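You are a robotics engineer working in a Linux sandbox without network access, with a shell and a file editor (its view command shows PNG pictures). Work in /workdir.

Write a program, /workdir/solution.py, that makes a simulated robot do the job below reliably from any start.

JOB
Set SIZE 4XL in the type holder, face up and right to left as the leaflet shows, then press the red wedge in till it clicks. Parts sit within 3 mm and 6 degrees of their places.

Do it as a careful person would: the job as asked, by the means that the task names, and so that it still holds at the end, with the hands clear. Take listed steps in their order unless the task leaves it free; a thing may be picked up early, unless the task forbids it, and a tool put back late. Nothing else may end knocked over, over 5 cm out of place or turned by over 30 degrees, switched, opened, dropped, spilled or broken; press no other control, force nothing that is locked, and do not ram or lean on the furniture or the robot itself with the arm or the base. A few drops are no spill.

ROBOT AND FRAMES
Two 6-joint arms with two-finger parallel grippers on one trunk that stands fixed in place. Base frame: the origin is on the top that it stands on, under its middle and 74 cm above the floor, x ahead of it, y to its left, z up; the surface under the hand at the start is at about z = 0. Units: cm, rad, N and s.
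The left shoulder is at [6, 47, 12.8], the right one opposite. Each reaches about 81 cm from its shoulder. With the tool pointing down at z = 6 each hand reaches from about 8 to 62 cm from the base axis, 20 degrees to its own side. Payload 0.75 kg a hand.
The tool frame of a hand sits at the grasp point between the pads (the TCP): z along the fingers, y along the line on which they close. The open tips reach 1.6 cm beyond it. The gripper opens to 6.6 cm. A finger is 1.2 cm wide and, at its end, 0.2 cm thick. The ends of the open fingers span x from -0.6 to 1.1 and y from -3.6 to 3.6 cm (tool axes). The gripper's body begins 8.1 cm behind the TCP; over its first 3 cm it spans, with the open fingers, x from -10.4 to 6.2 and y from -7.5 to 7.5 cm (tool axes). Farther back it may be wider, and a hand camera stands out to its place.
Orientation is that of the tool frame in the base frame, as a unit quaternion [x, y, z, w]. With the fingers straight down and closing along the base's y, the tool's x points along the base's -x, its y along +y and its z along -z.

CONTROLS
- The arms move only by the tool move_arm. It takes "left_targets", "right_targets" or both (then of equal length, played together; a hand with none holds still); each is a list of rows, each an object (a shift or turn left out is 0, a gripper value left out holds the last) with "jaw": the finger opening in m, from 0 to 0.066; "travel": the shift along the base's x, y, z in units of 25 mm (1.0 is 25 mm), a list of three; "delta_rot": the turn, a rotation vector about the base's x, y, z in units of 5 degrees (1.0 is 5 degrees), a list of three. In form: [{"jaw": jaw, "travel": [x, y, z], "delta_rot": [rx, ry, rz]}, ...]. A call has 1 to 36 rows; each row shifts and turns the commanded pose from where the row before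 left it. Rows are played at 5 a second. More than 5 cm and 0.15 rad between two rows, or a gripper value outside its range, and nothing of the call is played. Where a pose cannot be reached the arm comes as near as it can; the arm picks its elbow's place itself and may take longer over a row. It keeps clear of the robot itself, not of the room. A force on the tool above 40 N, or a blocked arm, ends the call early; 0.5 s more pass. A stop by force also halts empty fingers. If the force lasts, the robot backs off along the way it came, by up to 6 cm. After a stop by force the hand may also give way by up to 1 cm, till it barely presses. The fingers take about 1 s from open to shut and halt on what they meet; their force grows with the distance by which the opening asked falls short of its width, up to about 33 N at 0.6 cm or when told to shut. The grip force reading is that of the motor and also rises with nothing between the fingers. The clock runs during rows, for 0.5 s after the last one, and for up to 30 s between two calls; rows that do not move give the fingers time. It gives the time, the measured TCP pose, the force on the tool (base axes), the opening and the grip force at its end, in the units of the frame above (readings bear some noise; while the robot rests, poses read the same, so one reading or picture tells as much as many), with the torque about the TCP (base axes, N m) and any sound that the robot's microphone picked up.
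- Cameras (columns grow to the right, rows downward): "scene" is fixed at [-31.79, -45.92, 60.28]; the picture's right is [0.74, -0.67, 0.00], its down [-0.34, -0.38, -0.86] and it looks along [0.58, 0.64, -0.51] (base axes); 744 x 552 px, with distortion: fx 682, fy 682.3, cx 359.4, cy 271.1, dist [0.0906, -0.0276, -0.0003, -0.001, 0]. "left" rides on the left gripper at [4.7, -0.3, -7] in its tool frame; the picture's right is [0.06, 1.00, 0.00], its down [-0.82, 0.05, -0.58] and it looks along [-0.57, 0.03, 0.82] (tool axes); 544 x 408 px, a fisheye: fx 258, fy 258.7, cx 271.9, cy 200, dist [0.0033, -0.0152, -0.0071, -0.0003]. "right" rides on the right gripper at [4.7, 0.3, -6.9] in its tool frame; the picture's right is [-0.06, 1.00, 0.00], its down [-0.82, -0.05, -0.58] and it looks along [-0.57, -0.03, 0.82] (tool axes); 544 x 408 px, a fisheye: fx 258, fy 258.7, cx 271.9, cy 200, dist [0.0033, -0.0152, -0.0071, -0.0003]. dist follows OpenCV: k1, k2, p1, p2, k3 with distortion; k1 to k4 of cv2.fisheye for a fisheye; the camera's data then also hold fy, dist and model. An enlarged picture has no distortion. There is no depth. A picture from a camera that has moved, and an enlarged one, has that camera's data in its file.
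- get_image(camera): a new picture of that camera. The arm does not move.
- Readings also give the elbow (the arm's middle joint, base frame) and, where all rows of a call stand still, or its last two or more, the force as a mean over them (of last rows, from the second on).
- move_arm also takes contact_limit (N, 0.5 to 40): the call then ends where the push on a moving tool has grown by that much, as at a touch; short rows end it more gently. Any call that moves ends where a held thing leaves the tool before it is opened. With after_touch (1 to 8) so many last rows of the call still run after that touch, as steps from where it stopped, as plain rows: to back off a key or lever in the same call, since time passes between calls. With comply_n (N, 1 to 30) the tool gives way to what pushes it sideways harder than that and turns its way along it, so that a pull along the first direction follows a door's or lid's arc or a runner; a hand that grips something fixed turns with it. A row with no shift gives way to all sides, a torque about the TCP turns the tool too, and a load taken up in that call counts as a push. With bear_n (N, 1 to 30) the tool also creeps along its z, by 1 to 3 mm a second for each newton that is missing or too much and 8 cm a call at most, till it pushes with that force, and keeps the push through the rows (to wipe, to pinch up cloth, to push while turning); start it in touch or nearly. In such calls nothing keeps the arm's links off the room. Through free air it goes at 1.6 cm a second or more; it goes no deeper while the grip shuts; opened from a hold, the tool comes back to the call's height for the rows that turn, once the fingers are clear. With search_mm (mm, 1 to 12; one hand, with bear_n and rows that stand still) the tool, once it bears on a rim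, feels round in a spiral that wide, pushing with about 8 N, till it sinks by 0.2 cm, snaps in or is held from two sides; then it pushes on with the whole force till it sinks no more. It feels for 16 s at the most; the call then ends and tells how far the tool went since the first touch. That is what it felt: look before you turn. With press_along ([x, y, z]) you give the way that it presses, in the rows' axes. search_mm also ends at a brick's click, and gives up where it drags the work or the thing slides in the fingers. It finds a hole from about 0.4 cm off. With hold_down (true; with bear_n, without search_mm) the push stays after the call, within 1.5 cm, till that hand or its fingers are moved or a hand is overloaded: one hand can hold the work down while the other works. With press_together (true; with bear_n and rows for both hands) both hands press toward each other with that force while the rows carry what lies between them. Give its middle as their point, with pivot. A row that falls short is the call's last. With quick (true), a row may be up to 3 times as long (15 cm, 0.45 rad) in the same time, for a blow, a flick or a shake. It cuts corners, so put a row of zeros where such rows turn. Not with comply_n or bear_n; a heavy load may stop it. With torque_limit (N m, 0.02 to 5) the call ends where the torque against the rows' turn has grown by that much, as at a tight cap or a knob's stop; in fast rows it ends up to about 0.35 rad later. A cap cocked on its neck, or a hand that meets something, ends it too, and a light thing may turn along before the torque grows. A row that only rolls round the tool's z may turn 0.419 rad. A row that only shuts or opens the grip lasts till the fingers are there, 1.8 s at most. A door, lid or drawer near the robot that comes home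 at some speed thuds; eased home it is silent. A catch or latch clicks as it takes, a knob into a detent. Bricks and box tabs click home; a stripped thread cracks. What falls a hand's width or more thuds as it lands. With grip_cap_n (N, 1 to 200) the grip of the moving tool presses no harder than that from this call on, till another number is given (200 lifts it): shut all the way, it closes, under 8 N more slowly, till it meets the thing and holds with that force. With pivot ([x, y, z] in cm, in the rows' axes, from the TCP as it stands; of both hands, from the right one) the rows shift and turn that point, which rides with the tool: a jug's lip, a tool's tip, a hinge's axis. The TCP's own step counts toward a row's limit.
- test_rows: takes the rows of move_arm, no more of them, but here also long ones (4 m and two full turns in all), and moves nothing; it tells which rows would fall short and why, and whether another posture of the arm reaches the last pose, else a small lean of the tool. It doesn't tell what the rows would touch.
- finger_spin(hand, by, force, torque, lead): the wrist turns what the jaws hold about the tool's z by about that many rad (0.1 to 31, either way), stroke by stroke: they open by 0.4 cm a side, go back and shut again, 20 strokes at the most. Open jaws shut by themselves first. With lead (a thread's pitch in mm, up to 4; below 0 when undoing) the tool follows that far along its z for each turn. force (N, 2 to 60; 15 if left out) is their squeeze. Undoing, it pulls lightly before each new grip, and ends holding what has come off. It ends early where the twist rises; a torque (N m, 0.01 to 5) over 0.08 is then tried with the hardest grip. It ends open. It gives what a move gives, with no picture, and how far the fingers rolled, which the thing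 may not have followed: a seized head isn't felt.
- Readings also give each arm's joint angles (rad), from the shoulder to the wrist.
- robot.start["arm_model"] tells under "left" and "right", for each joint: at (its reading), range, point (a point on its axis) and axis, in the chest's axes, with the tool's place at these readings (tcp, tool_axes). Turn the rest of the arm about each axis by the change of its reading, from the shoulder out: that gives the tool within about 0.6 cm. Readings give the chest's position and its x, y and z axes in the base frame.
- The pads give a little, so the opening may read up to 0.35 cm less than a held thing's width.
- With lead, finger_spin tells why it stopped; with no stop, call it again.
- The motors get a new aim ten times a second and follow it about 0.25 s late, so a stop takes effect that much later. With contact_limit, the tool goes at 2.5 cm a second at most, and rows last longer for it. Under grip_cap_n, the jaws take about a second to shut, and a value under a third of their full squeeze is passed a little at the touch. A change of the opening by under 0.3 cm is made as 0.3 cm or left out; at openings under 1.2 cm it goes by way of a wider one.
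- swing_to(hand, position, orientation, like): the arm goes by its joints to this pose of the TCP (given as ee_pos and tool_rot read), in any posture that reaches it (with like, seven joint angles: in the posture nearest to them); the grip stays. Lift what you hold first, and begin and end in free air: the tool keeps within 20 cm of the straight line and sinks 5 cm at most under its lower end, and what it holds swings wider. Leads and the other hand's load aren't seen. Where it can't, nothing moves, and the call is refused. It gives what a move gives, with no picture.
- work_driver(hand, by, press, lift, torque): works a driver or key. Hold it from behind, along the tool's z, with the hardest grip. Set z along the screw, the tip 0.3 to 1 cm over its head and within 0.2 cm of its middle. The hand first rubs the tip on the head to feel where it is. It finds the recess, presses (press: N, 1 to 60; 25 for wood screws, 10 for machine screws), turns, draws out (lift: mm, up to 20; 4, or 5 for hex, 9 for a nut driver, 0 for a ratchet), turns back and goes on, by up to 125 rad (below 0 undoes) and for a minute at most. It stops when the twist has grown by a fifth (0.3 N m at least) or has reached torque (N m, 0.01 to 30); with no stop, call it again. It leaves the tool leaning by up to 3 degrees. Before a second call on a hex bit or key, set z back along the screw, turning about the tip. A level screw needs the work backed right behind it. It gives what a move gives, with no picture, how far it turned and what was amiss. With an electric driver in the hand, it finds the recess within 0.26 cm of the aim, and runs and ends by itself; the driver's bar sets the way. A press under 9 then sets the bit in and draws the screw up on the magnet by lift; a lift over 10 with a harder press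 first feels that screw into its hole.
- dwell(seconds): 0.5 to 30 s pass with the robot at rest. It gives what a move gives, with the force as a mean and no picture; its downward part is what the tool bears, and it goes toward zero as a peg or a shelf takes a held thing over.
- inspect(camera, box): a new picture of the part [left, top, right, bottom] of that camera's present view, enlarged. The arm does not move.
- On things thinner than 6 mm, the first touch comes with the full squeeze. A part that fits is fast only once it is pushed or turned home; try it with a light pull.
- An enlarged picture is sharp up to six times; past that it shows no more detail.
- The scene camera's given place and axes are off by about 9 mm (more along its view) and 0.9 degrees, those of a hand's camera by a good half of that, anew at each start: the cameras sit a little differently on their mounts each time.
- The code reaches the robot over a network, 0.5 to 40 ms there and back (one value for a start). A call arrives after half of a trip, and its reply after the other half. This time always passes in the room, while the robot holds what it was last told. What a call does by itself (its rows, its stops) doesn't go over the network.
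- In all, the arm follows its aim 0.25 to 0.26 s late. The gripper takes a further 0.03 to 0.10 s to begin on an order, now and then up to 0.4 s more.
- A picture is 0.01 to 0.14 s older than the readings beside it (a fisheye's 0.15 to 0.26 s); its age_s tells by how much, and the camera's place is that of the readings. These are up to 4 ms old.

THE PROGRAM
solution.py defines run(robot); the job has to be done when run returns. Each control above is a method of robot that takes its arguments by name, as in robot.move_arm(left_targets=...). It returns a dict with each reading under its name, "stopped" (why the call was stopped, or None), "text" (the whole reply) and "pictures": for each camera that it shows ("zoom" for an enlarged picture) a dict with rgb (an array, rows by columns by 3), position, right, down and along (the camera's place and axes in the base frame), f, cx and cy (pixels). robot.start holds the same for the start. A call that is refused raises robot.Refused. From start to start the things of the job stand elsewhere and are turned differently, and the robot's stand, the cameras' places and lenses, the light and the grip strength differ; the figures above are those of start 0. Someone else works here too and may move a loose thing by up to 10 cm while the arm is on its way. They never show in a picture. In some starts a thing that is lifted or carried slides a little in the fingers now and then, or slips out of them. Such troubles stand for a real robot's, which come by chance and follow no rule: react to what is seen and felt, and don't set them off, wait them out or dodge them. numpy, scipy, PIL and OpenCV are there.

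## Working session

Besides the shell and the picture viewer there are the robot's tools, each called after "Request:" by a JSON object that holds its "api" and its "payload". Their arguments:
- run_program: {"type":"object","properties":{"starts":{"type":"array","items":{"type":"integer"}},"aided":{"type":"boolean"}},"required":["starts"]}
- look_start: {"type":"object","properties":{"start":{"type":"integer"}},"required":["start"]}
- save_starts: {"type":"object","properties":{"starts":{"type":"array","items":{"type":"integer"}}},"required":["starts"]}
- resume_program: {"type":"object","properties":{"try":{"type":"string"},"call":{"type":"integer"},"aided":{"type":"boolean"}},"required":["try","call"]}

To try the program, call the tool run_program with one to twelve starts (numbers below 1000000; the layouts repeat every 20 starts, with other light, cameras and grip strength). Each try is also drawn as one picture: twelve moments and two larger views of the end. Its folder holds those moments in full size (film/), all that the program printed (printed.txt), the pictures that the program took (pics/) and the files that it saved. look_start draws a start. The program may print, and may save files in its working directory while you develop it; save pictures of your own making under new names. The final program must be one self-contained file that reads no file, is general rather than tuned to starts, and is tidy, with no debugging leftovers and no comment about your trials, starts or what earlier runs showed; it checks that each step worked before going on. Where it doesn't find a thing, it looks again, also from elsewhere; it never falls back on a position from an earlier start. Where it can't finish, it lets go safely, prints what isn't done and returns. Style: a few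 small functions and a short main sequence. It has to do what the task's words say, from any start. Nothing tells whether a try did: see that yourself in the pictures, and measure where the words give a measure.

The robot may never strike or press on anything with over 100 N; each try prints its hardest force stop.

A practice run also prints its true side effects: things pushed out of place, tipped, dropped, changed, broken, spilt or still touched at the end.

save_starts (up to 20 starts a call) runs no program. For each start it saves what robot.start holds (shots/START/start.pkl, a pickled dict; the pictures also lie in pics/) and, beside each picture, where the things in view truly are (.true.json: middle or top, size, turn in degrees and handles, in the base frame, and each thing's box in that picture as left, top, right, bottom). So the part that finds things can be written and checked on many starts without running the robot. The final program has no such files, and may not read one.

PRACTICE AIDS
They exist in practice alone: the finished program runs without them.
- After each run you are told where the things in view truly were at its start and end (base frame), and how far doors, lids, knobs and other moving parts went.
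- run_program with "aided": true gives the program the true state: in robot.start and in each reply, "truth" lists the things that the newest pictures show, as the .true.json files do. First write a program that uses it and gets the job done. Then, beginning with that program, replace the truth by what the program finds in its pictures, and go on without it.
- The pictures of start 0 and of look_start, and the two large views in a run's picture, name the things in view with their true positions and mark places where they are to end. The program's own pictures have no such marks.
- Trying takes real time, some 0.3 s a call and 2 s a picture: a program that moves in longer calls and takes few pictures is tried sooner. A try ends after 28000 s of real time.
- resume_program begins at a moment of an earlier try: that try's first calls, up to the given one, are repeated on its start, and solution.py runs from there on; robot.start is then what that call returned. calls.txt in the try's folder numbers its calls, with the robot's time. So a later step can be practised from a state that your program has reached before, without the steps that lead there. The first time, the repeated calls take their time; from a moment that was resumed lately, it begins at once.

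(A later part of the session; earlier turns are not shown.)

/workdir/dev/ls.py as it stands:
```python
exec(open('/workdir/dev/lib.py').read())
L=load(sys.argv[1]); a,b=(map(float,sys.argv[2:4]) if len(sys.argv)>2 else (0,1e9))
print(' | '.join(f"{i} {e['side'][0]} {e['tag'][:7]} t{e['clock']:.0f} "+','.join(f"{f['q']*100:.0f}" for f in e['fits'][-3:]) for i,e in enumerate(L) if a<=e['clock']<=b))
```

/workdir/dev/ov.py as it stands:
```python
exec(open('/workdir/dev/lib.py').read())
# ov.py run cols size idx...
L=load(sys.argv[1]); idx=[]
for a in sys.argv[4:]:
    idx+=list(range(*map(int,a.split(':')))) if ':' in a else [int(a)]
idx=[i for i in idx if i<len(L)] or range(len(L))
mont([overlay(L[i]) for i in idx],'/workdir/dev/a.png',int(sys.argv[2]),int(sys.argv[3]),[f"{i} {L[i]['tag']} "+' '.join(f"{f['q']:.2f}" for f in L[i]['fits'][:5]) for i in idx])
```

Request:
{"api": "run_program", "payload": {"starts": [0,5,8,15]}}

```text
start 0: the program ran to its end; ended at 1063 s after 616 calls; force stops 1, the hardest at 40 N; side effects: none; picture: runs/020_start0/film.png
truly, at the start (base frame, cm): letter s type middle [33.0, -24.3, 1.2], turned -104.0 degrees; letter i type middle [42.0, 26.6, 1.2], turned -101.0 degrees; letter z type middle [18.9, -9.3, 1.2], turned 29.0 degrees; letter e type middle [39.5, 36.1, 1.2], turned 9.0 degrees; blank type middle [39.4, 30.0, 1.0], turned 103.0 degrees; figure four type middle [37.5, -11.5, 1.2], turned 95.0 degrees; letter x type middle [17.9, 35.4, 2.4], turned -108.0 degrees; letter l type middle [28.7, -14.0, 1.2], turned -75.0 degrees; locking wedge middle [15.7, 9.7, 2.0], turned -42.0 degrees; letter t type middle [32.5, -8.3, 2.4], turned -90.0 degrees; type stick middle [32.5, -12.5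, 0.9], turned -90.0 degrees; type stick middle [23.0, -12.5, 0.9], turned -90.0 degrees; type stick middle [32.5, 30.5, 0.9], turned -90.0 degrees; sample label middle [39.0, 9.0, 0.1], turned -87.0 degrees; letter m type middle [16.6, 31.4, 2.4], turned -108.0 degrees; type stick middle [16.6, 31.4, 0.9], turned -108.0 degrees
truly, at the end (base frame, cm): letter s type middle [28.5, 4.1, 5.8], turned -90.0 degrees; letter i type middle [14.8, -12.4, 1.2], turned 111.0 degrees; letter z type middle [26.6, -9.1, 1.2], turned -89.0 degrees; letter e type middle [39.5, 36.1, 1.2], turned 9.0 degrees; blank type middle [39.4, 30.0, 1.0], turned 103.0 degrees; figure four type middle [37.5, -11.5, 1.2], turned 95.0 degrees; letter x type middle [17.9, 35.4, 2.4], turned -108.0 degrees; letter l type middle [28.7, -14.0, 1.2], turned -75.0 degrees; locking wedge middle [15.7, 9.7, 2.0], turned -42.0 degrees; letter m type middle [16.6, 31.4, 2.4], turned -108.0 degrees; press ram middle [32.0, -44.8, 5.8], turned -90.0 degrees; type stick middle [16.6, 31.4, 0.9], turned -108.0 degrees; edge guide middle [22.2, -43.0, 1.0], turned 0.0 degrees; type stick middle [32.5, 30.5, 0.9], turned -90.0 degrees; parts block middle [32.0, -44.8, 1.8], turned -90.0 degrees; pivot pin middle [32.0, -49.3, 2.8], turned -90.0 degrees
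  grasp miss [ 0.14  0.01 -0.02]
S right steps 0 tip [-0.02 -0.03  1.3 ] z [-0.    0.18 -0.98] cam -1.0
      @115 pic 23
  low [-0.01 -0.02  0.2 ]  seated [ 0.02  0.11 -0.2 ]
      @146 pic 31
 S 1.00 [-0.04  0.02 -0.06]
      @146 pic 31
  grasp miss [-0.04 -0.08  0.06]
I left steps 0 tip [-0.01  0.03  1.27] z [-0.   -0.34 -0.94] cam 1.0
      @192 pic 38
  low [-0.14 -0.03 -0.15]  seated [-0.05 -0.26 -0.13]
      @231 pic 44
 S 1.00 [-0.06  0.05 -0.08] I 1.00 [-0.01  0.11  0.11]
      @231 pic 44
  grasp miss [ 0.12  0.02 -0.02]
Z right steps 0 tip [-0.02  0.3   1.39] z [ 0.    0.18 -0.98] cam -1.0
      @263 pic 50
  low [-0.   -0.05  0.24]  seated [-0.72 -1.14  2.45]  seated [-1.26 -1.27  2.55]  low [-0.07 -0.24 -0.06]  seated [-0.48 -3.14  1.6 ]  seated [ -1.78 -15.33  -4.66]
      @414 pic 60
 S 0.28 [-0.26  0.38  0.02]
      @414 pic 60
  grasp miss [ 0.05 -0.11 -0.13]
S left steps 2 tip [-0.   -0.14  0.97] z [ 0.    0.99 -0.14] cam -0.0
      @438 pic 66
  grasp miss [0.06 0.06 0.09]
S right steps 2 tip [-0.04  0.26  1.  ] z [-0.    1.   -0.01] cam -0.0
      @513 pic 76
  grasp miss [ 0.22 -0.02 -0.27]
S right steps 1 tip [-0.02  0.1   0.99] z [ 0.    0.82 -0.58] cam -1.0
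      @563 pic 85
  grasp miss [ 0.01  0.08 -0.03]
S right steps 0 tip [-0.01  0.01  1.35] z [ 0.    0.17 -0.99] cam -1.0
      @621 pic 93
  low [-0.02 -0.08  0.08]  seated [-0.    0.09 -0.13]
      @660 pic 103
 S 1.00 [-0.03  0.02 -0.1 ]
      @660 pic 103
  grasp miss [-0.03  0.12 -0.48]I: stopped in row 1 (right hand): the force on the tool passed its limit at 40 N (the readings are from after the stop); the commanded pose is now the measured one
      @706 pic 111

I right steps 2 tip [-0.   -0.3   1.09] z [-0.    0.98 -0.18] cam -0.0
      @710 pic 112
  grasp miss [0.06 0.05 0.05]
I right steps 2 tip [-0.02  0.21  1.13] z [-0.    1.    0.01] cam 0.0
      @777 pic 121
  grasp miss [ 0.06 -0.03 -0.05]
I right steps 2 tip [-0.02 -0.23  1.06] z [ 0. -1.  0.] cam 0.0
      @836 pic 130
  grasp miss [ 0.05  0.07 -0.08]
I right steps 2 tip [-0.03 -0.16  0.97] z [-0.   -1.    0.02] cam 0.0
      @890 pic 139
  grasp miss [-0.04 -0.03  0.02]
I right steps 2 tip [-0.02 -0.2   0.98] z [-0.   -1.   -0.01] cam -0.0
      @942 pic 147
  grasp miss [0.04 0.09 0.05]
I right steps 1 tip [-0.02  0.2   1.43] z [-0.   -0.65 -0.76] cam -1.0
      @1008 pic 156

start 5: the program ran to its end; ended at 1889 s after 1123 calls; force stops 0; side effects: type wedge is still touched; picture: runs/020_start5/film.png
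truly, at the start (base frame, cm): letter s type middle [37.0, -34.2, 1.2], turned -56.0 degrees; letter i type middle [30.4, 6.4, 1.2], turned 95.0 degrees; letter z type middle [15.3, -12.0, 1.2], turned -131.0 degrees; letter e type middle [33.0, 22.1, 1.2], turned 122.0 degrees; blank type middle [30.2, 18.1, 0.5], turned -159.0 degrees; figure four type middle [35.0, -29.2, 1.2], turned -108.0 degrees; letter x type middle [21.8, 26.5, 1.2], turned 43.0 degrees; letter l type middle [22.9, -27.2, 1.2], turned -156.0 degrees; locking wedge middle [20.8, 2.6, 2.0], turned 81.0 degrees; type leaflet middle [48.3, 4.6, 13.3], turned -92.0 degrees; type stick middle [25.9, 15.6, 0.9], turned -73.0 degrees; letter t type middle [27.5, -23.3, 2.4], turned -90.0 degrees; letter m type middle [18.0, 15.5, 2.4], turned -90.0 degrees; sample label middle [34.0, -6.0, 0.1], turned -87.0 degrees; type stick middle [18.0, 15.5, 0.9], turned -90.0 degrees; type stick middle [27.5, -27.5, 0.9], turned -90.0 degrees
truly, at the end (base frame, cm): letter s type middle [23.5, -10.8, 5.8], turned -90.0 degrees; letter i type middle [23.5, -9.8, 5.8], turned 90.0 degrees; letter z type middle [23.5, -8.8, 5.8], turned 90.0 degrees; letter e type middle [23.5, -7.5, 5.8], turned -89.0 degrees; blank type middle [23.5, -6.4, 5.6], turned 88.0 degrees; figure four type middle [23.5, -4.6, 5.8], turned -90.0 degrees; letter x type middle [23.5, -2.5, 5.8], turned -90.0 degrees; letter l type middle [23.5, -1.0, 5.8], turned -90.0 degrees; locking wedge middle [22.5, -33.3, 24.1], turned 2.0 degrees; letter t type middle [27.5, -23.3, 2.4], turned -90.0 degrees; type stick middle [27.5, -27.5, 0.9], turned -90.0 degrees; type stick middle [14.8, -19.9, 0.9], turned -75.0 degrees; letter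 m type middle [18.0, 15.5, 2.4], turned -90.0 degrees; type stick middle [18.0, 15.5, 0.9], turned -90.0 degrees; type stick middle [25.9, 15.6, 0.9], turned -73.0 degrees; lower die middle [27.0, -55.3, 3.7], turned -90.0 degrees
.09 -0.28 -0.05]
      @1322 pic 218
 S 1.00 [-0.01 -0.09 -0.02] I 1.00 [ 0.01 -0.03  0.07] Z 0.99 [ 0.04 -0.09  0.01] E 1.00 [ 0.04 -0.08  0.01] blank 1.00 [-0.04 -0.05  0.07] 4 0.97 [ 0.02 -0.11  0.  ] X 1.00 [ 0.05 -0.1   0.04]
      @1322 pic 218
  grasp miss [ 0.03 -0.03 -0.01]
L right steps 0 tip [0.01 0.15 1.37] z [-0.01 -0.01 -1.  ] cam 1.0
      @1355 pic 224
  low [-0.15  0.04  0.54]  seated [-0.43 -0.31  0.76]  seated [ 0.19 -0.17 -0.03]
      @1437 pic 230
 S 0.72 [ 0.22 -0.02 -0.01] I 1.00 [-0.04 -0.07  0.06] Z 0.99 [-0.01 -0.1   0.03] E 0.96 [-0.02 -0.11  0.03] blank 0.99 [ 0.02 -0.11  0.07] 4 0.97 [-0.03 -0.13  0.06] X 1.00 [-0.03 -0.14  0.1 ] L 0.96 [-0.06 -0.16  0.06]
      @1437 pic 230
  grasp miss [-0.    0.16  0.09]
wedge right steps 0 tip [-0.01 -0.2   1.42] z [-0.    0.01 -1.  ] cam -1.0
      @1489 pic 237
  low [0.09 0.25 1.05]  low [0.11 0.2  0.95]  low [0.14 0.23 1.1 ]wedge: it would not go into the slot
      @1528 pic 250

wedge right steps 0 tip [-0.01 -0.07  1.11] z [ 0.01  0.19 -0.98] cam -1.0
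      @1534 pic 251
  low [-0.07  0.5   1.19]  low [0.02 0.17 1.15]  low [0.13 0.15 1.15]wedge: it would not go into the slot
      @1566 pic 264

wedge right steps 0 tip [-0.   -0.07  1.11] z [ 0.    0.19 -0.98] cam -1.0
      @1572 pic 265
  low [0.03 0.28 1.14]  low [0.05 0.32 1.16]  low [0.1  0.16 1.13]wedge: it would not go into the slot
      @1616 pic 278

wedge right steps 0 tip [-0.01 -0.07  1.1 ] z [ 0.    0.19 -0.98] cam -1.0
      @1621 pic 279
  low [0.02 0.09 0.88]  low [ 0.01 -0.1  -0.09]  seated [ 0.    0.34 -0.15]wedge: it did not click
      @1668 pic 288

wedge right steps 0 tip [-0.   -0.18  1.12] z [ 0.    0.2  -0.98] cam -1.0
      @1673 pic 289
  low [0.03 0.21 1.16]  low [0.1  0.19 1.16]  low [0.1  0.31 1.18]wedge: it would not go into the slot
      @1707 pic 302

wedge right steps 0 tip [-0.01 -0.02  1.04] z [ 0.    0.25 -0.97] cam -1.0
      @1712 pic 303
  low [0.02 0.46 1.16]  low [0.01 0.73 1.28]  low [0.   0.68 1.29]wedge: it would not go into the slot
      @1761 pic 320

wedge right steps 0 tip [-0.    0.04  0.97] z [-0.    0.33 -0.94] cam -1.0
      @1767 pic 321
  low [0.15 0.27 1.16]  low [0.22 0.54 1.13]  low [0.08 0.36 1.13]wedge: it would not go into the slot
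      @1818 pic 340

wedge right steps 0 tip [-0.    0.1   0.89] z [ 0.    0.43 -0.9 ] cam -1.0
      @1823 pic 341
  low [0.08 0.65 1.31]  low [0.19 0.63 1.33]  low [-0.02  0.55  1.22]wedge: it would not go into the slot
      @1876 pic 356

start 8: the program did not end by itself; ended at 867 s after 565 calls; force stops 0; side effects: none; picture: runs/020_start8/film.png
truly, at the start (base frame, cm): letter s type middle [32.8, -23.5, 1.2], turned -141.0 degrees; letter i type middle [32.8, 19.4, 0.9], turned -98.0 degrees; letter z type middle [28.8, -3.8, 1.2], turned -74.0 degrees; letter e type middle [33.3, 37.2, 1.2], turned -116.0 degrees; blank type middle [32.8, 31.8, 1.0], turned 141.0 degrees; figure four type middle [35.4, -17.6, 2.4], turned 91.0 degrees; letter x type middle [20.2, 28.6, 1.2], turned 9.0 degrees; letter l type middle [21.1, -12.3, 1.2], turned 142.0 degrees; locking wedge middle [27.0, 19.6, 2.0], turned -34.0 degrees; letter t type middle [36.7, -8.3, 2.4], turned -98.0 degrees; type stick middle [36.1, -12.4, 0.9], turned -98.0 degrees; type stick middle [28.0, -12.5, 0.9], turned -90.0 degrees; sample label middle [44.0, 9.0, 0.1], turned -87.0 degrees; type stick middle [37.5, 30.5, 0.9], turned -90.0 degrees; type leaflet middle [60.9, 10.8, 13.3], turned -94.0 degrees; letter m type middle [19.6, 20.7, 2.4], turned -112.0 degrees
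truly, at the end (base frame, cm): letter s type middle [33.5, 4.1, 5.8], turned -90.0 degrees; letter i type middle [33.5, 5.1, 5.8], turned -90.0 degrees; letter z type middle [33.5, 6.1, 5.8], turned -89.0 degrees; letter e type middle [33.5, 7.3, 5.8], turned -89.0 degrees; blank type middle [33.5, 8.3, 5.6], turned -89.0 degrees; figure four type middle [33.5, 9.5, 5.8], turned -89.0 degrees; letter x type middle [18.6, 37.0, 1.2], turned 10.0 degrees; letter l type middle [21.1, -12.3, 1.2], turned 142.0 degrees; locking wedge middle [27.0, 19.6, 2.0], turned -34.0 degrees; letter m type middle [19.6, 20.7, 2.4], turned -112.0 degrees; type stick middle [19.6, 20.7, 0.9], turned -112.0 degrees; type stick middle [37.5, 30.5, 0.9], turned -90.0 degrees; press ram middle [37.0, -44.8, 5.8], turned -90.0 degrees; lower die middle [37.0, -40.3, 3.7], turned -90.0 degrees; edge guide middle [27.2, -43.0, 1.0], turned 0.0 degrees; thumb nut middle [27.0, -50.5, 1.2], turned -90.0 degrees
S 1.00 [-0.04  0.02 -0.05]
      @167 pic 32
I: the fingers could not be brought over it
      @248 pic 43
  grasp miss [ 0.07  0.06 -0.02]
I left steps 2 tip [ 0.   -0.18  1.13] z [-0.    0.92 -0.38] cam -0.0
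      @306 pic 53
  grasp miss [ 0.08 -0.02  0.02]
I left steps 1 tip [-0.22  0.17  1.34] z [-0.   -0.65 -0.76] cam -1.0
      @360 pic 61
  grasp miss [ 0.05 -0.07  0.  ]
I left steps 0 tip [0.01 0.32 1.27] z [-0.    0.01 -1.  ] cam -1.0
      @419 pic 69
  low [ 0.04  0.16 -0.07]  seated [0.08 0.02 0.01]
      @461 pic 75
 S 0.99 [-0.   -0.04 -0.05] I 1.00 [ 0.07 -0.05 -0.08]
      @461 pic 75
  grasp miss [ 0.01 -0.02  0.06]
Z left steps 0 tip [-0.01  0.07  1.27] z [-0.   -0.17 -0.99] cam 1.0
      @500 pic 82
  low [ 0.01 -0.02  0.05]  seated [ 0.01  0.2  -0.02]
      @534 pic 90
 S 0.96 [-0.08 -0.05 -0.06] I 1.00 [-0.06 -0.02  0.05] Z 0.99 [-0.02 -0.02  0.02]
      @534 pic 90
E: it is not where it was
      @548 pic 92
  grasp miss [-0.12 -0.05  0.04]
E left steps 0 tip [0.01 0.11 1.32] z [-0.01 -0.   -1.  ] cam -1.0
      @565 pic 98
  low [ 0.04  0.11 -0.03]  seated [ 0.12 -0.04 -0.06]
      @593 pic 104
 S 1.00 [-0.06 -0.03 -0.04] I 1.00 [-0.04 -0.03 -0.04] Z 0.99 [ 0.   -0.04 -0.05] E 0.98 [-0.01 -0.03  0.02]
      @593 pic 104
blank: it is not where it was
      @618 pic 106
  grasp miss [0.07 0.15 0.02]
blank left steps 0 tip [0.01 0.18 1.14] z [ 0. -0. -1.] cam -1.0
      @642 pic 113
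  low [-0.06 -0.1  -0.03]  seated [ 0.02 -0.16  0.  ]
      @677 pic 119
 S 0.99 [-0.07 -0.04 -0.05] I 1.00 [-0.03 -0.05 -0.04] Z 0.99 [ 0.   -0.06 -0.06] E 0.98 [ 0.   -0.04 -0.02] blank 0.86 [ 0.02 -0.04 -0.08]
      @677 pic 119
  grasp miss [-0.01 -0.08 -0.03]
4 right steps 1 tip [ 0.02 -0.03  1.35] z [-0.   -0.01 -1.  ] cam 1.0
      @703 pic 125
  grasp miss [0.06 0.06 0.07]
4 left steps 0 tip [-0.01  0.04  1.2 ] z [-0. -0. -1.] cam 1.0
      @757 pic 133
  low [-0.04 -0.08  0.04]  seated [-0.06 -0.18 -0.13]
      @785 pic 139
 S 0.98 [-0.02 -0.04 -0.05] I 1.00 [-0.01 -0.04  0.01] Z 0.99 [ 0.02 -0.04  0.02] E 0.96 [ 0.   -0.05  0.02] blank 1.00 [-0.02 -0.05  0.01] 4 0.97 [ 0.03 -0.07  0.01]
      @785 pic 139
X: it is not where it was
      @799 pic 141
  grasp miss [-0.01 -0.05 -1.07]X: the fingers did not close on it as they should
      @827 pic 150
  grasp miss [-0.05 -0.01 -1.18]X: the fingers did not close on it as they should
      @843 pic 155
  grasp miss [-0.04  0.03 -0.98]X: the fingers did not close on it as they should
      @860 pic 160

start 15: the program ran to its end; ended at 934 s after 592 calls; force stops 5, the hardest at 44 N; side effects: none; picture: runs/020_start15/film.png
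truly, at the start (base frame, cm): letter s type middle [22.6, -27.7, 1.2], turned 59.0 degrees; letter i type middle [32.8, 18.6, 1.2], turned -115.0 degrees; letter z type middle [16.7, -13.5, 1.2], turned -13.0 degrees; letter e type middle [20.6, 32.2, 1.2], turned -172.0 degrees; blank type middle [31.4, 23.5, 1.0], turned -16.0 degrees; figure four type middle [36.0, -19.9, 1.2], turned -106.0 degrees; letter x type middle [10.5, 27.8, 1.2], turned 156.0 degrees; letter l type middle [6.2, -17.9, 2.5], turned 97.0 degrees; locking wedge middle [9.5, 11.8, 2.0], turned 64.0 degrees; letter t type middle [27.5, -18.3, 2.4], turned -90.0 degrees; type leaflet middle [48.5, 8.2, 13.3], turned -90.0 degrees; sample label middle [34.0, -1.0, 0.1], turned -87.0 degrees; type stick middle [27.5, 20.5, 0.9], turned -90.0 degrees; type stick middle [27.5, -22.5, 0.9], turned -90.0 degrees; letter m type middle [11.2, 22.0, 2.4], turned -117.0 degrees; type stick middle [7.0, -15.9, 0.9], turned -112.0 degrees
truly, at the end (base frame, cm): letter s type middle [23.5, -5.9, 5.8], turned -90.0 degrees; letter i type middle [23.5, -4.9, 5.8], turned 90.0 degrees; letter z type middle [23.5, -3.9, 5.8], turned -90.0 degrees; letter e type middle [23.5, -2.7, 5.8], turned -90.0 degrees; blank type middle [23.5, -1.7, 5.6], turned 90.0 degrees; figure four type middle [23.5, -0.5, 5.8], turned -90.0 degrees; letter x type middle [10.5, 27.8, 1.2], turned 156.0 degrees; letter l type middle [6.2, -17.9, 2.5], turned 97.0 degrees; locking wedge middle [9.5, 11.8, 2.0], turned 64.0 degrees; lower die middle [27.0, -50.3, 3.7], turned -90.0 degrees; letter m type middle [11.2, 22.0, 2.4], turned -117.0 degrees; type stick middle [27.5, -22.5, 0.9], turned -90.0 degrees; type stick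 middle [27.5, 20.5, 0.9], turned -90.0 degrees; letter t type middle [27.5, -18.3, 2.4], turned -90.0 degrees; press ram middle [27.0, -54.8, 5.8], turned -90.0 degrees; type stick middle [11.2, 22.0, 0.9], turned -117.0 degrees
pic 35
  low [-0.    0.08 -0.06]  seated [0.03 0.87 0.2 ]
      @218 pic 41
 S 0.95 [-0.01 -0.01 -0.03] I 1.00 [ 0.01  0.01 -0.01]
      @218 pic 41
  grasp miss [-0.02 -0.02  0.06]
Z right steps 0 tip [-0.    0.08  1.24] z [ 0.    0.01 -1.  ] cam -1.0
      @248 pic 47
  low [ 0.11 -0.05  0.  ]  seated [ 0.12  0.05 -0.11]
      @280 pic 53
 S 1.00 [ 0.02 -0.01 -0.05] I 1.00 [ 0.07 -0.02 -0.01] Z 0.99 [-0.   -0.04 -0.1 ]
      @280 pic 53
  grasp miss [ 0.07  0.03 -0.02]
E left steps 0 tip [ 0.   -0.02  1.33] z [-0.01 -0.   -1.  ] cam -1.0
      @301 pic 60
  low [-0.02  0.03  0.06]  seated [ 0.1  -0.11  0.09]
      @334 pic 66
 S 1.00 [ 0.02 -0.03 -0.08] I 1.00 [ 0.05 -0.04 -0.05] Z 1.00 [ 0.02 -0.04 -0.09] E 1.00 [ 0.04  0.   -0.01]
      @334 pic 66
  grasp miss [-0.08 -0.09  0.06]
blank left steps 0 tip [0.01 0.19 1.25] z [-0. -0. -1.] cam -1.0
      @357 pic 72
  low [-0.02  0.04 -0.08]  seated [ 0.03 -0.16 -0.02]
      @394 pic 78
 S 1.00 [-0.03 -0.03 -0.08] I 1.00 [ 0.   -0.03 -0.01] Z 0.99 [-0.04 -0.05 -0.05] E 1.00 [-0.04 -0.05 -0.05] blank 1.00 [ 0.06 -0.04 -0.05]
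      @394 pic 78
  grasp miss [0.18 0.09 0.  ]
4 right steps 0 tip [ 0.01 -0.04  1.42] z [-0.01 -0.   -1.  ] cam 1.0
      @433 pic 85
  low [-0.03 -0.01  0.17]  seated [0.05 0.02 0.22]
      @465 pic 91
 S 1.00 [-0.03 -0.11  0.03] I 1.00 [ 0.01 -0.12  0.01] Z 0.99 [-0.03 -0.11  0.04] E 1.00 [-0.03 -0.11  0.04] blank 1.00 [-0.07  0.8  -0.06]
      @465 pic 91
blank: the fingers could not be brought over it
      @581 pic 104
blank: stopped in row 8 (left hand): the force on the tool passed its limit at 42 N (the readings are from after the stop); the commanded pose is now the measured one
      @606 pic 107
blank: stopped in row 4 (left hand): the force on the tool passed its limit at 42 N (the readings are from after the stop); the commanded pose is now the measured one
      @683 pic 120
blank: stopped in row 6 (left hand): the force on the tool passed its limit at 44 N (the readings are from after the stop); the commanded pose is now the measured one
      @783 pic 135
blank: stopped in row 5 (left hand): the force on the tool passed its limit at 40 N (the readings are from after the stop); the commanded pose is now the measured one
      @806 pic 138
blank: it is not where it was
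      @858 pic 148
blank: stopped in row 8 (left hand): the force on the tool passed its limit at 40 N (the readings are from after the stop); the commanded pose is now the measured one
      @920 pic 159
```

```bash
cd /workdir && export OMP_NUM_THREADS=1; tail -12 runs/020_start8/printed.txt | cut -c1-200; echo; grep -v '@' runs/020_start5/printed.txt | head -60 | cut -c1-150; python dev/ov.py 020_start5 4 400 238 239 240 241 242 243 244 280
```

```text
  low [-0.04 -0.08  0.04]  seated [-0.06 -0.18 -0.13]
      @785 pic 139
 S 0.98 [-0.02 -0.04 -0.05] I 1.00 [-0.01 -0.04  0.01] Z 0.99 [ 0.02 -0.04  0.02] E 0.96 [ 0.   -0.05  0.02] blank 1.00 [-0.02 -0.05  0.01] 4 0.97 [ 0.03 -0.07  0.01]
      @785 pic 139
X: it is not where it was
      @799 pic 141
  grasp miss [-0.01 -0.05 -1.07]X: the fingers did not close on it as they should
      @827 pic 150
  grasp miss [-0.05 -0.01 -1.18]X: the fingers did not close on it as they should
      @843 pic 155
  grasp miss [-0.04  0.03 -0.98]X: the fingers did not close on it as they should
      @860 pic 160

  grasp miss [ 0.04 -0.12 -0.09]
S right steps 0 tip [0.   0.15 1.43] z [ 0. -0. -1.] cam -1.0
  low [ 0.03 -0.17 -0.09]  seated [ 0.11  0.06 -0.02]
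 S 0.99 [-0.   -0.04 -0.05]
  grasp miss [-0.02  0.    0.07]
I left steps 0 tip [-0.01  0.14  1.29] z [ 0.   -0.33 -0.94] cam 1.0
  low [-0.05  0.01  0.05]  seated [-0.01 -0.4  -0.2 ]
 S 1.00 [-0.05 -0.02 -0.09] I 1.00 [-0.01  0.03 -0.01]
  grasp miss [-0.11  0.04 -0.43]
Z right steps 0 tip [0.   0.08 0.94] z [ 0. -0. -1.] cam -1.0
  low [-0.06 -0.01  0.04]  seated [ 0.01 -0.08 -0.01]
 S 0.99 [-0.   -0.04 -0.04] I 1.00 [ 0.05 -0.05 -0.07] Z 0.99 [-0.01 -0.06 -0.05]
  grasp miss [ 0.   -0.04  0.11]
E left steps 0 tip [ 0.02 -0.01  1.47] z [-0.   -0.36 -0.93] cam -1.0
E: stopped in row 5 (left hand): the held thing left the tool; the commanded pose is now the measured one
  grasp miss [0.05 0.05 0.18]
E left steps 2 tip [0.01 0.4  1.11] z [-0.  1.  0.] cam 0.0
E: the fingers could not be brought over it
E: it is not where it was
  grasp miss [ 0.02  0.03 -0.14]
E left steps 1 tip [-0.    0.01  1.03] z [-0.    0.78 -0.62] cam -1.0
  grasp miss [0.03 0.02 0.01]
E left steps 0 tip [-0.01  0.01  1.33] z [-0.   -0.34 -0.94] cam 1.0
  low [-0.07  0.1   0.2 ]  seated [ 0.02 -0.41 -0.05]
 S 1.00 [-0.04 -0.03 -0.1 ] I 1.00 [ 0.01  0.02 -0.01] Z 0.79 [-0.21  0.19  0.07] E 1.00 [ 0.02  0.03 -0.02]
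  grasp miss [ 0.02 -0.13 -0.03]
blank left steps 2 tip [0.02 0.25 0.98] z [ 0.  1. -0.] cam -0.0
  grasp miss [ 0.12 -0.02 -0.21]
blank left steps 2 tip [ 0.01 -0.27  0.98] z [ 0.   -1.    0.05] cam 0.0
  grasp miss [ 0.12 -0.01 -0.14]
blank left steps 2 tip [ 0.01 -0.08  1.07] z [-0.   -1.    0.05] cam 0.0
blank: the fingers could not be brought over it
blank: the fingers could not be brought over it
blank: the fingers could not be brought over it
  grasp miss [ 0.01 -0.12 -0.12]
blank left steps 2 tip [ 0.   -0.29  0.82] z [-0. -1. -0.] cam -0.0
  grasp miss [ 0.02  0.06 -0.03]
blank left steps 0 tip [0.02 0.42 1.13] z [-0.   -0.36 -0.93] cam -1.0
  low [-0.11 -0.02  0.09]  seated [ 0.04 -0.31 -0.42]
 S 1.00 [-0.01  0.17  0.01] I 1.00 [0.03 0.18 0.04] Z 0.99 [ 0.05  0.17 -0.06] E 0.99 [ 0.06  0.18 -0.05] blank 0.95 [0.09 0.15 0.1 ]
  grasp miss [0.18 0.07 0.07]
4 right steps 0 tip [-0.   -0.07  1.24] z [-0.01  0.   -1.  ] cam 1.0
  low [0.05 0.05 0.07]  seated [ 0.17 -0.03  0.01]
 S 0.93 [-0.01 -0.04 -0.05] I 1.00 [ 0.01 -0.04  0.01] Z 0.99 [ 0.03 -0.04  0.06] E 0.96 [ 0.03 -0.05  0.07] blank 0.99 [ 0.07 -0.03  0.11] 4 0.97 [-0
  grasp miss [ 0.11  0.03 -0.18]
X left steps 0 tip [-0.01  0.13  1.52] z [ 0.01 -0.19 -0.98] cam 1.0
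  low [ 0.02  0.11 -0.02]  seated [ 0.09 -0.28 -0.05]
 S 1.00 [-0.01 -0.09 -0.02] I 1.00 [ 0.01 -0.03  0.07] Z 0.99 [ 0.04 -0.09  0.01] E 1.00 [ 0.04 -0.08  0.01] blank 1.00 [-0.04 -0.05  0.07] 4 0.97 [ 0
  grasp miss [ 0.03 -0.03 -0.01]
L right steps 0 tip [0.01 0.15 1.37] z [-0.01 -0.01 -1.  ] cam 1.0
  low [-0.15  0.04  0.54]  seated [-0.43 -0.31  0.76]  seated [ 0.19 -0.17 -0.03]
 S 0.72 [ 0.22 -0.02 -0.01] I 1.00 [-0.04 -0.07  0.06] Z 0.99 [-0.01 -0.1   0.03] E 0.96 [-0.02 -0.11  0.03] blank 0.99 [ 0.02 -0.11  0.07] 4 0.97 [-0
  grasp miss [-0.    0.16  0.09]
wedge right steps 0 tip [-0.01 -0.2   1.42] z [-0.    0.01 -1.  ] cam -1.0
  low [0.09 0.25 1.05]  low [0.11 0.2  0.95]  low [0.14 0.23 1.1 ]wedge: it would not go into the slot

wedge right steps 0 tip [-0.01 -0.07  1.11] z [ 0.01  0.19 -0.98] cam -1.0
  low [-0.07  0.5   1.19]  low [0.02 0.17 1.15]  low [0.13 0.15 1.15]wedge: it would not go into the slot

wedge right steps 0 tip [-0.   -0.07  1.11] z [ 0.    0.19 -0.98] cam -1.0
```

View /workdir/dev/a.png

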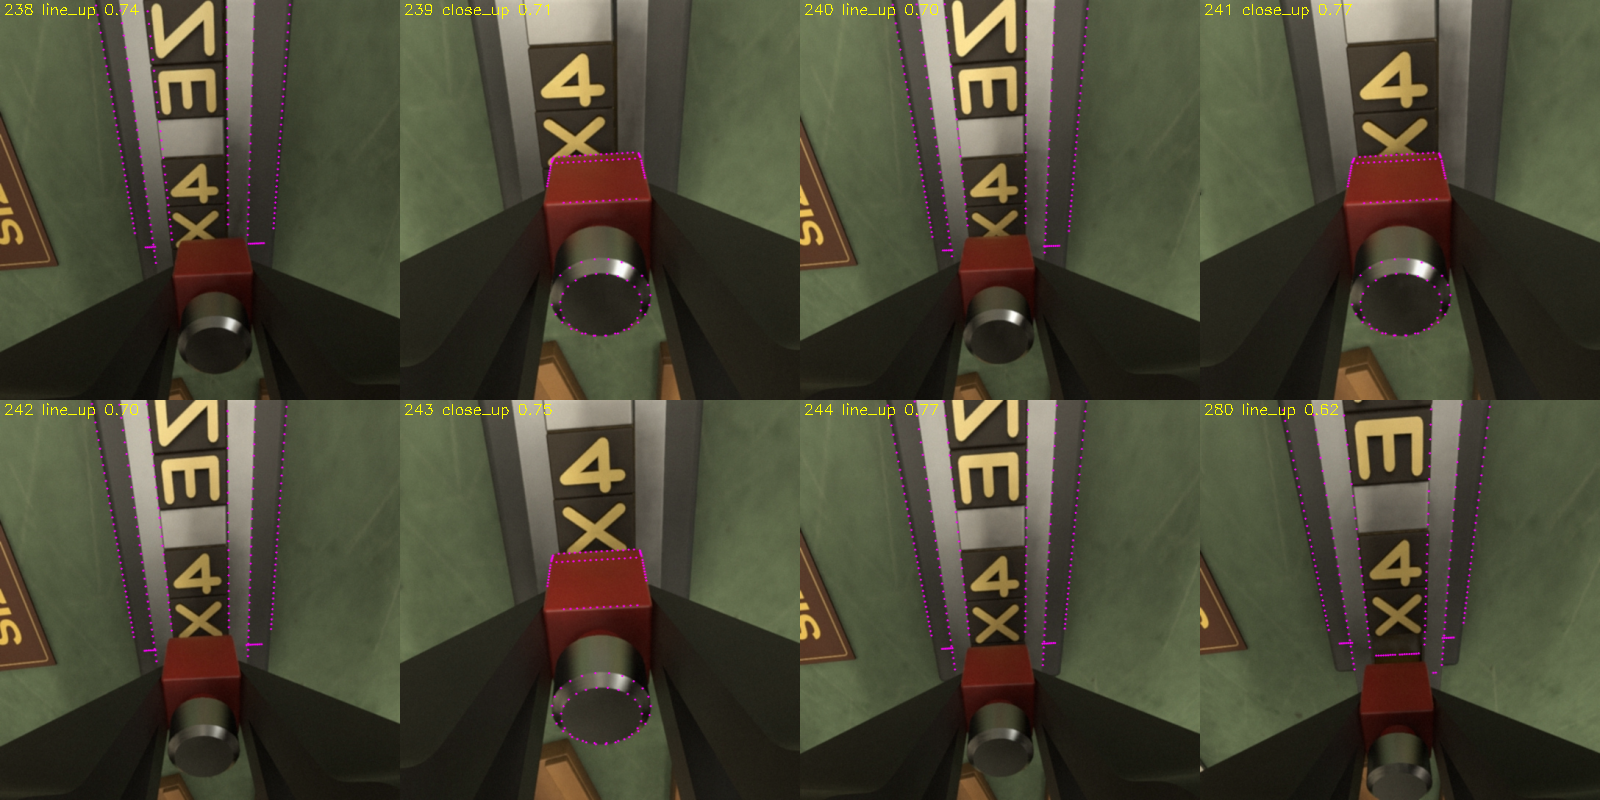

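```bash
cd /workdir && export OMP_NUM_THREADS=1; free -m; nproc; ls runs/020_start8; awk '$2>275 && $2<365' runs/020_start0/calls.txt | tr '\n' ';'; echo; python dev/ls.py 020_start0 260 420; python dev/ov.py 020_start0 4 400 50 53 54 55 56 57 58 59
```

```text
               total        used        free      shared  buff/cache   available
Mem:            3984         310        3419          13         476        3673
Swap:              0           0           0
1
calls.txt
film
film.png
pics
printed.txt
solution.py
184 276.1 s move_arm;185 278.2 s move_arm;186 278.2 s inspect;187 278.3 s inspect;188 281.0 s move_arm;189 284.1 s move_arm;190 287.2 s move_arm;191 290.4 s move_arm;192 293.5 s move_arm;193 296.6 s move_arm;194 299.7 s move_arm;195 302.8 s move_arm;196 314.0 s move_arm;197 317.1 s move_arm;198 320.2 s move_arm;199 323.4 s move_arm;200 326.5 s move_arm;201 329.6 s move_arm;202 332.7 s move_arm;203 333.6 s move_arm;204 335.1 s move_arm;205 335.1 s inspect;206 335.2 s inspect;207 337.4 s move_arm;208 339.5 s move_arm;209 341.6 s move_arm;210 341.6 s inspect;211 341.6 s inspect;212 344.6 s move_arm;213 347.7 s move_arm;214 350.8 s move_arm;215 353.9 s move_arm;216 357.1 s move_arm;217 360.2 s move_arm;218 363.3 s move_arm;
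48 r close_u t260 88 | 49 r close_u t263 91 | 50 r insert t271 90,89 | 51 r line_up t274 80 | 52 r close_u t274 83 | 53 r line_up t278 81 | 54 r close_u t278 79 | 55 r line_up t335 81 | 56 r close_u t335 81 | 57 r line_up t342 82 | 58 r close_u t342 78 | 59 r look t414 95,99,28
```

View /workdir/dev/a.png

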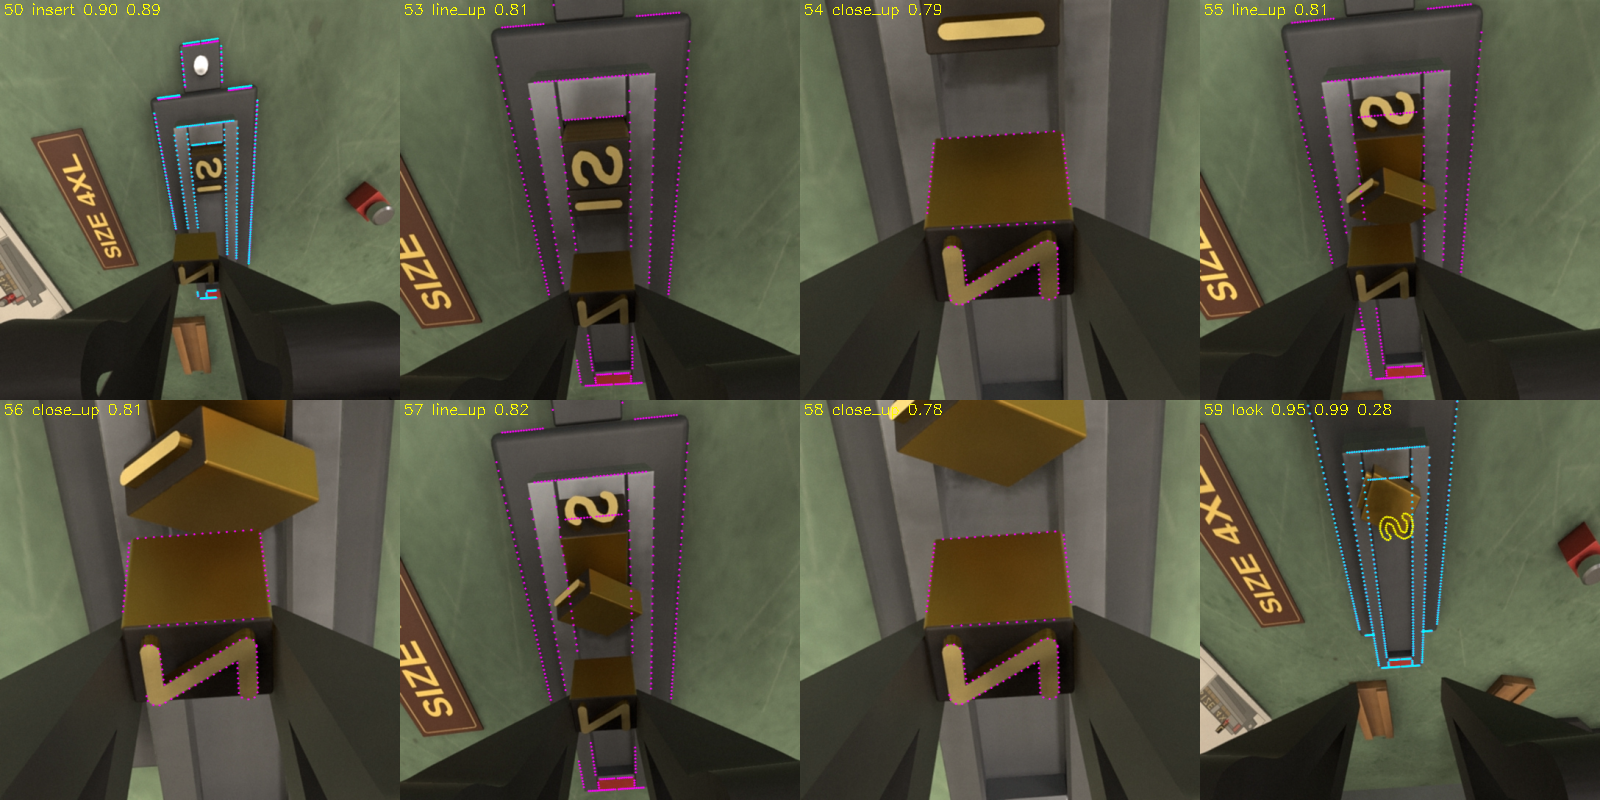

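```bash
cd /workdir && export OMP_NUM_THREADS=1
python dev/ls.py 020_start0 690 1063; echo; python dev/ls.py 020_start5 640 1130; python dev/ov.py 020_start0 6 270 113 114 115 116 117 119 122 123 124 125 126 128 131 132 133 134 135 137
```

```text
106 r close_u t693 93 | 107 r close_u t693 87,79,79 | 108 r close_u t697 89 | 109 r close_u t702 78 | 110 r close_u t703 79 | 111 r close_u t709 80 | 112 r look t717  | 113 r close_u t725 83 | 114 r look t747 87,86,86 | 115 r close_u t755 86 | 116 r close_u t755 75,78,80 | 117 r close_u t770 84 | 118 r close_u t772 80 | 119 r close_u t774 88 | 120 r close_u t777 100 | 121 r look t780  | 122 r close_u t786 87 | 123 r look t802 95,85,85 | 124 r close_u t814 80 | 125 r close_u t814 86,78,77 | 126 r close_u t830 97 | 127 r close_u t832 100 | 128 r close_u t834 91 | 129 r close_u t836 99 | 130 r look t839  | 131 r close_u t846 98 | 132 r look t863 69,87,84 | 133 r close_u t868 86 | 134 r close_u t868 63,68,66 | 135 r close_u t882 75 | 136 r close_u t884 79 | 137 r close_u t886 73 | 138 r close_u t890 72 | 139 r look t893  | 140 r close_u t902 71 | 141 r look t919 97,91,91 | 142 r close_u t933 88 | 143 r close_u t933 87,84,84 | 144 r close_u t936 100 | 145 r close_u t938 93 | 146 r close_u t942 99 | 147 r look t945  | 148 r close_u t953 99 | 149 r look t971 70,78,79 | 150 r close_u t975 88 | 151 r close_u t975 99,85,85 | 152 r close_u t1000 100 | 153 r close_u t1003 99 | 154 r close_u t1005 82 | 155 r close_u t1008 93 | 156 r look t1029  | 157 r close_u t1039 97

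118 l look t644  | 119 l close_u t656 85 | 120 l look t671 58,100,100 | 121 l close_u t682 89 | 122 l close_u t682 77 | 123 l close_u t692 79 | 124 l close_u t695 74 | 125 l close_u t697 73 | 126 l close_u t698 74 | 127 l close_u t702 90 | 128 l look t705  | 129 l close_u t708 86 | 130 l look t723 63,100,100 | 131 l close_u t731 93 | 132 l close_u t731 77 | 133 l close_u t742 97 | 134 l close_u t745 90 | 135 l close_u t746 82 | 136 l close_u t749 98 | 137 l look t752  | 138 l close_u t754 94 | 139 l look t770 76,100,100 | 140 l close_u t780 81 | 141 l close_u t780 86 | 142 l close_u t791 89 | 143 l close_u t803 100 | 144 l close_u t814 96 | 145 l close_u t825 100 | 146 l close_u t837 93 | 147 l close_u t848 99 | 148 l close_u t859 95 | 149 l look t865 70,100,100 | 150 l close_u t876 81 | 151 l close_u t876 81 | 152 l close_u t886 94 | 153 l close_u t898 100 | 154 l close_u t911 96 | 155 l close_u t923 98 | 156 l close_u t935 94 | 157 l close_u t947 100 | 158 l close_u t959 92 | 159 l look t966 75,94,93 | 160 l close_u t978 79 | 161 l close_u t978 91 | 162 l close_u t983 74 | 163 l close_u t992 92 | 164 l close_u t999 92 | 165 l close_u t1007 99 | 166 l close_u t1014 91 | 167 l close_u t1022 96 | 168 l close_u t1030 87 | 169 l look t1037 60,100,100 | 170 l close_u t1048 87 | 171 l close_u t1048 91 | 172 l close_u t1060 79 | 173 l close_u t1065 75 | 174 l close_u t1067 71 | 175 l close_u t1070 87 | 176 l look t1073  | 177 l close_u t1078 72 | 178 l look t1097 84,100,100 | 179 l close_u t1108 88 | 180 l close_u t1108 78 | 181 l close_u t1120 76 | 182 l close_u t1128 80
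```

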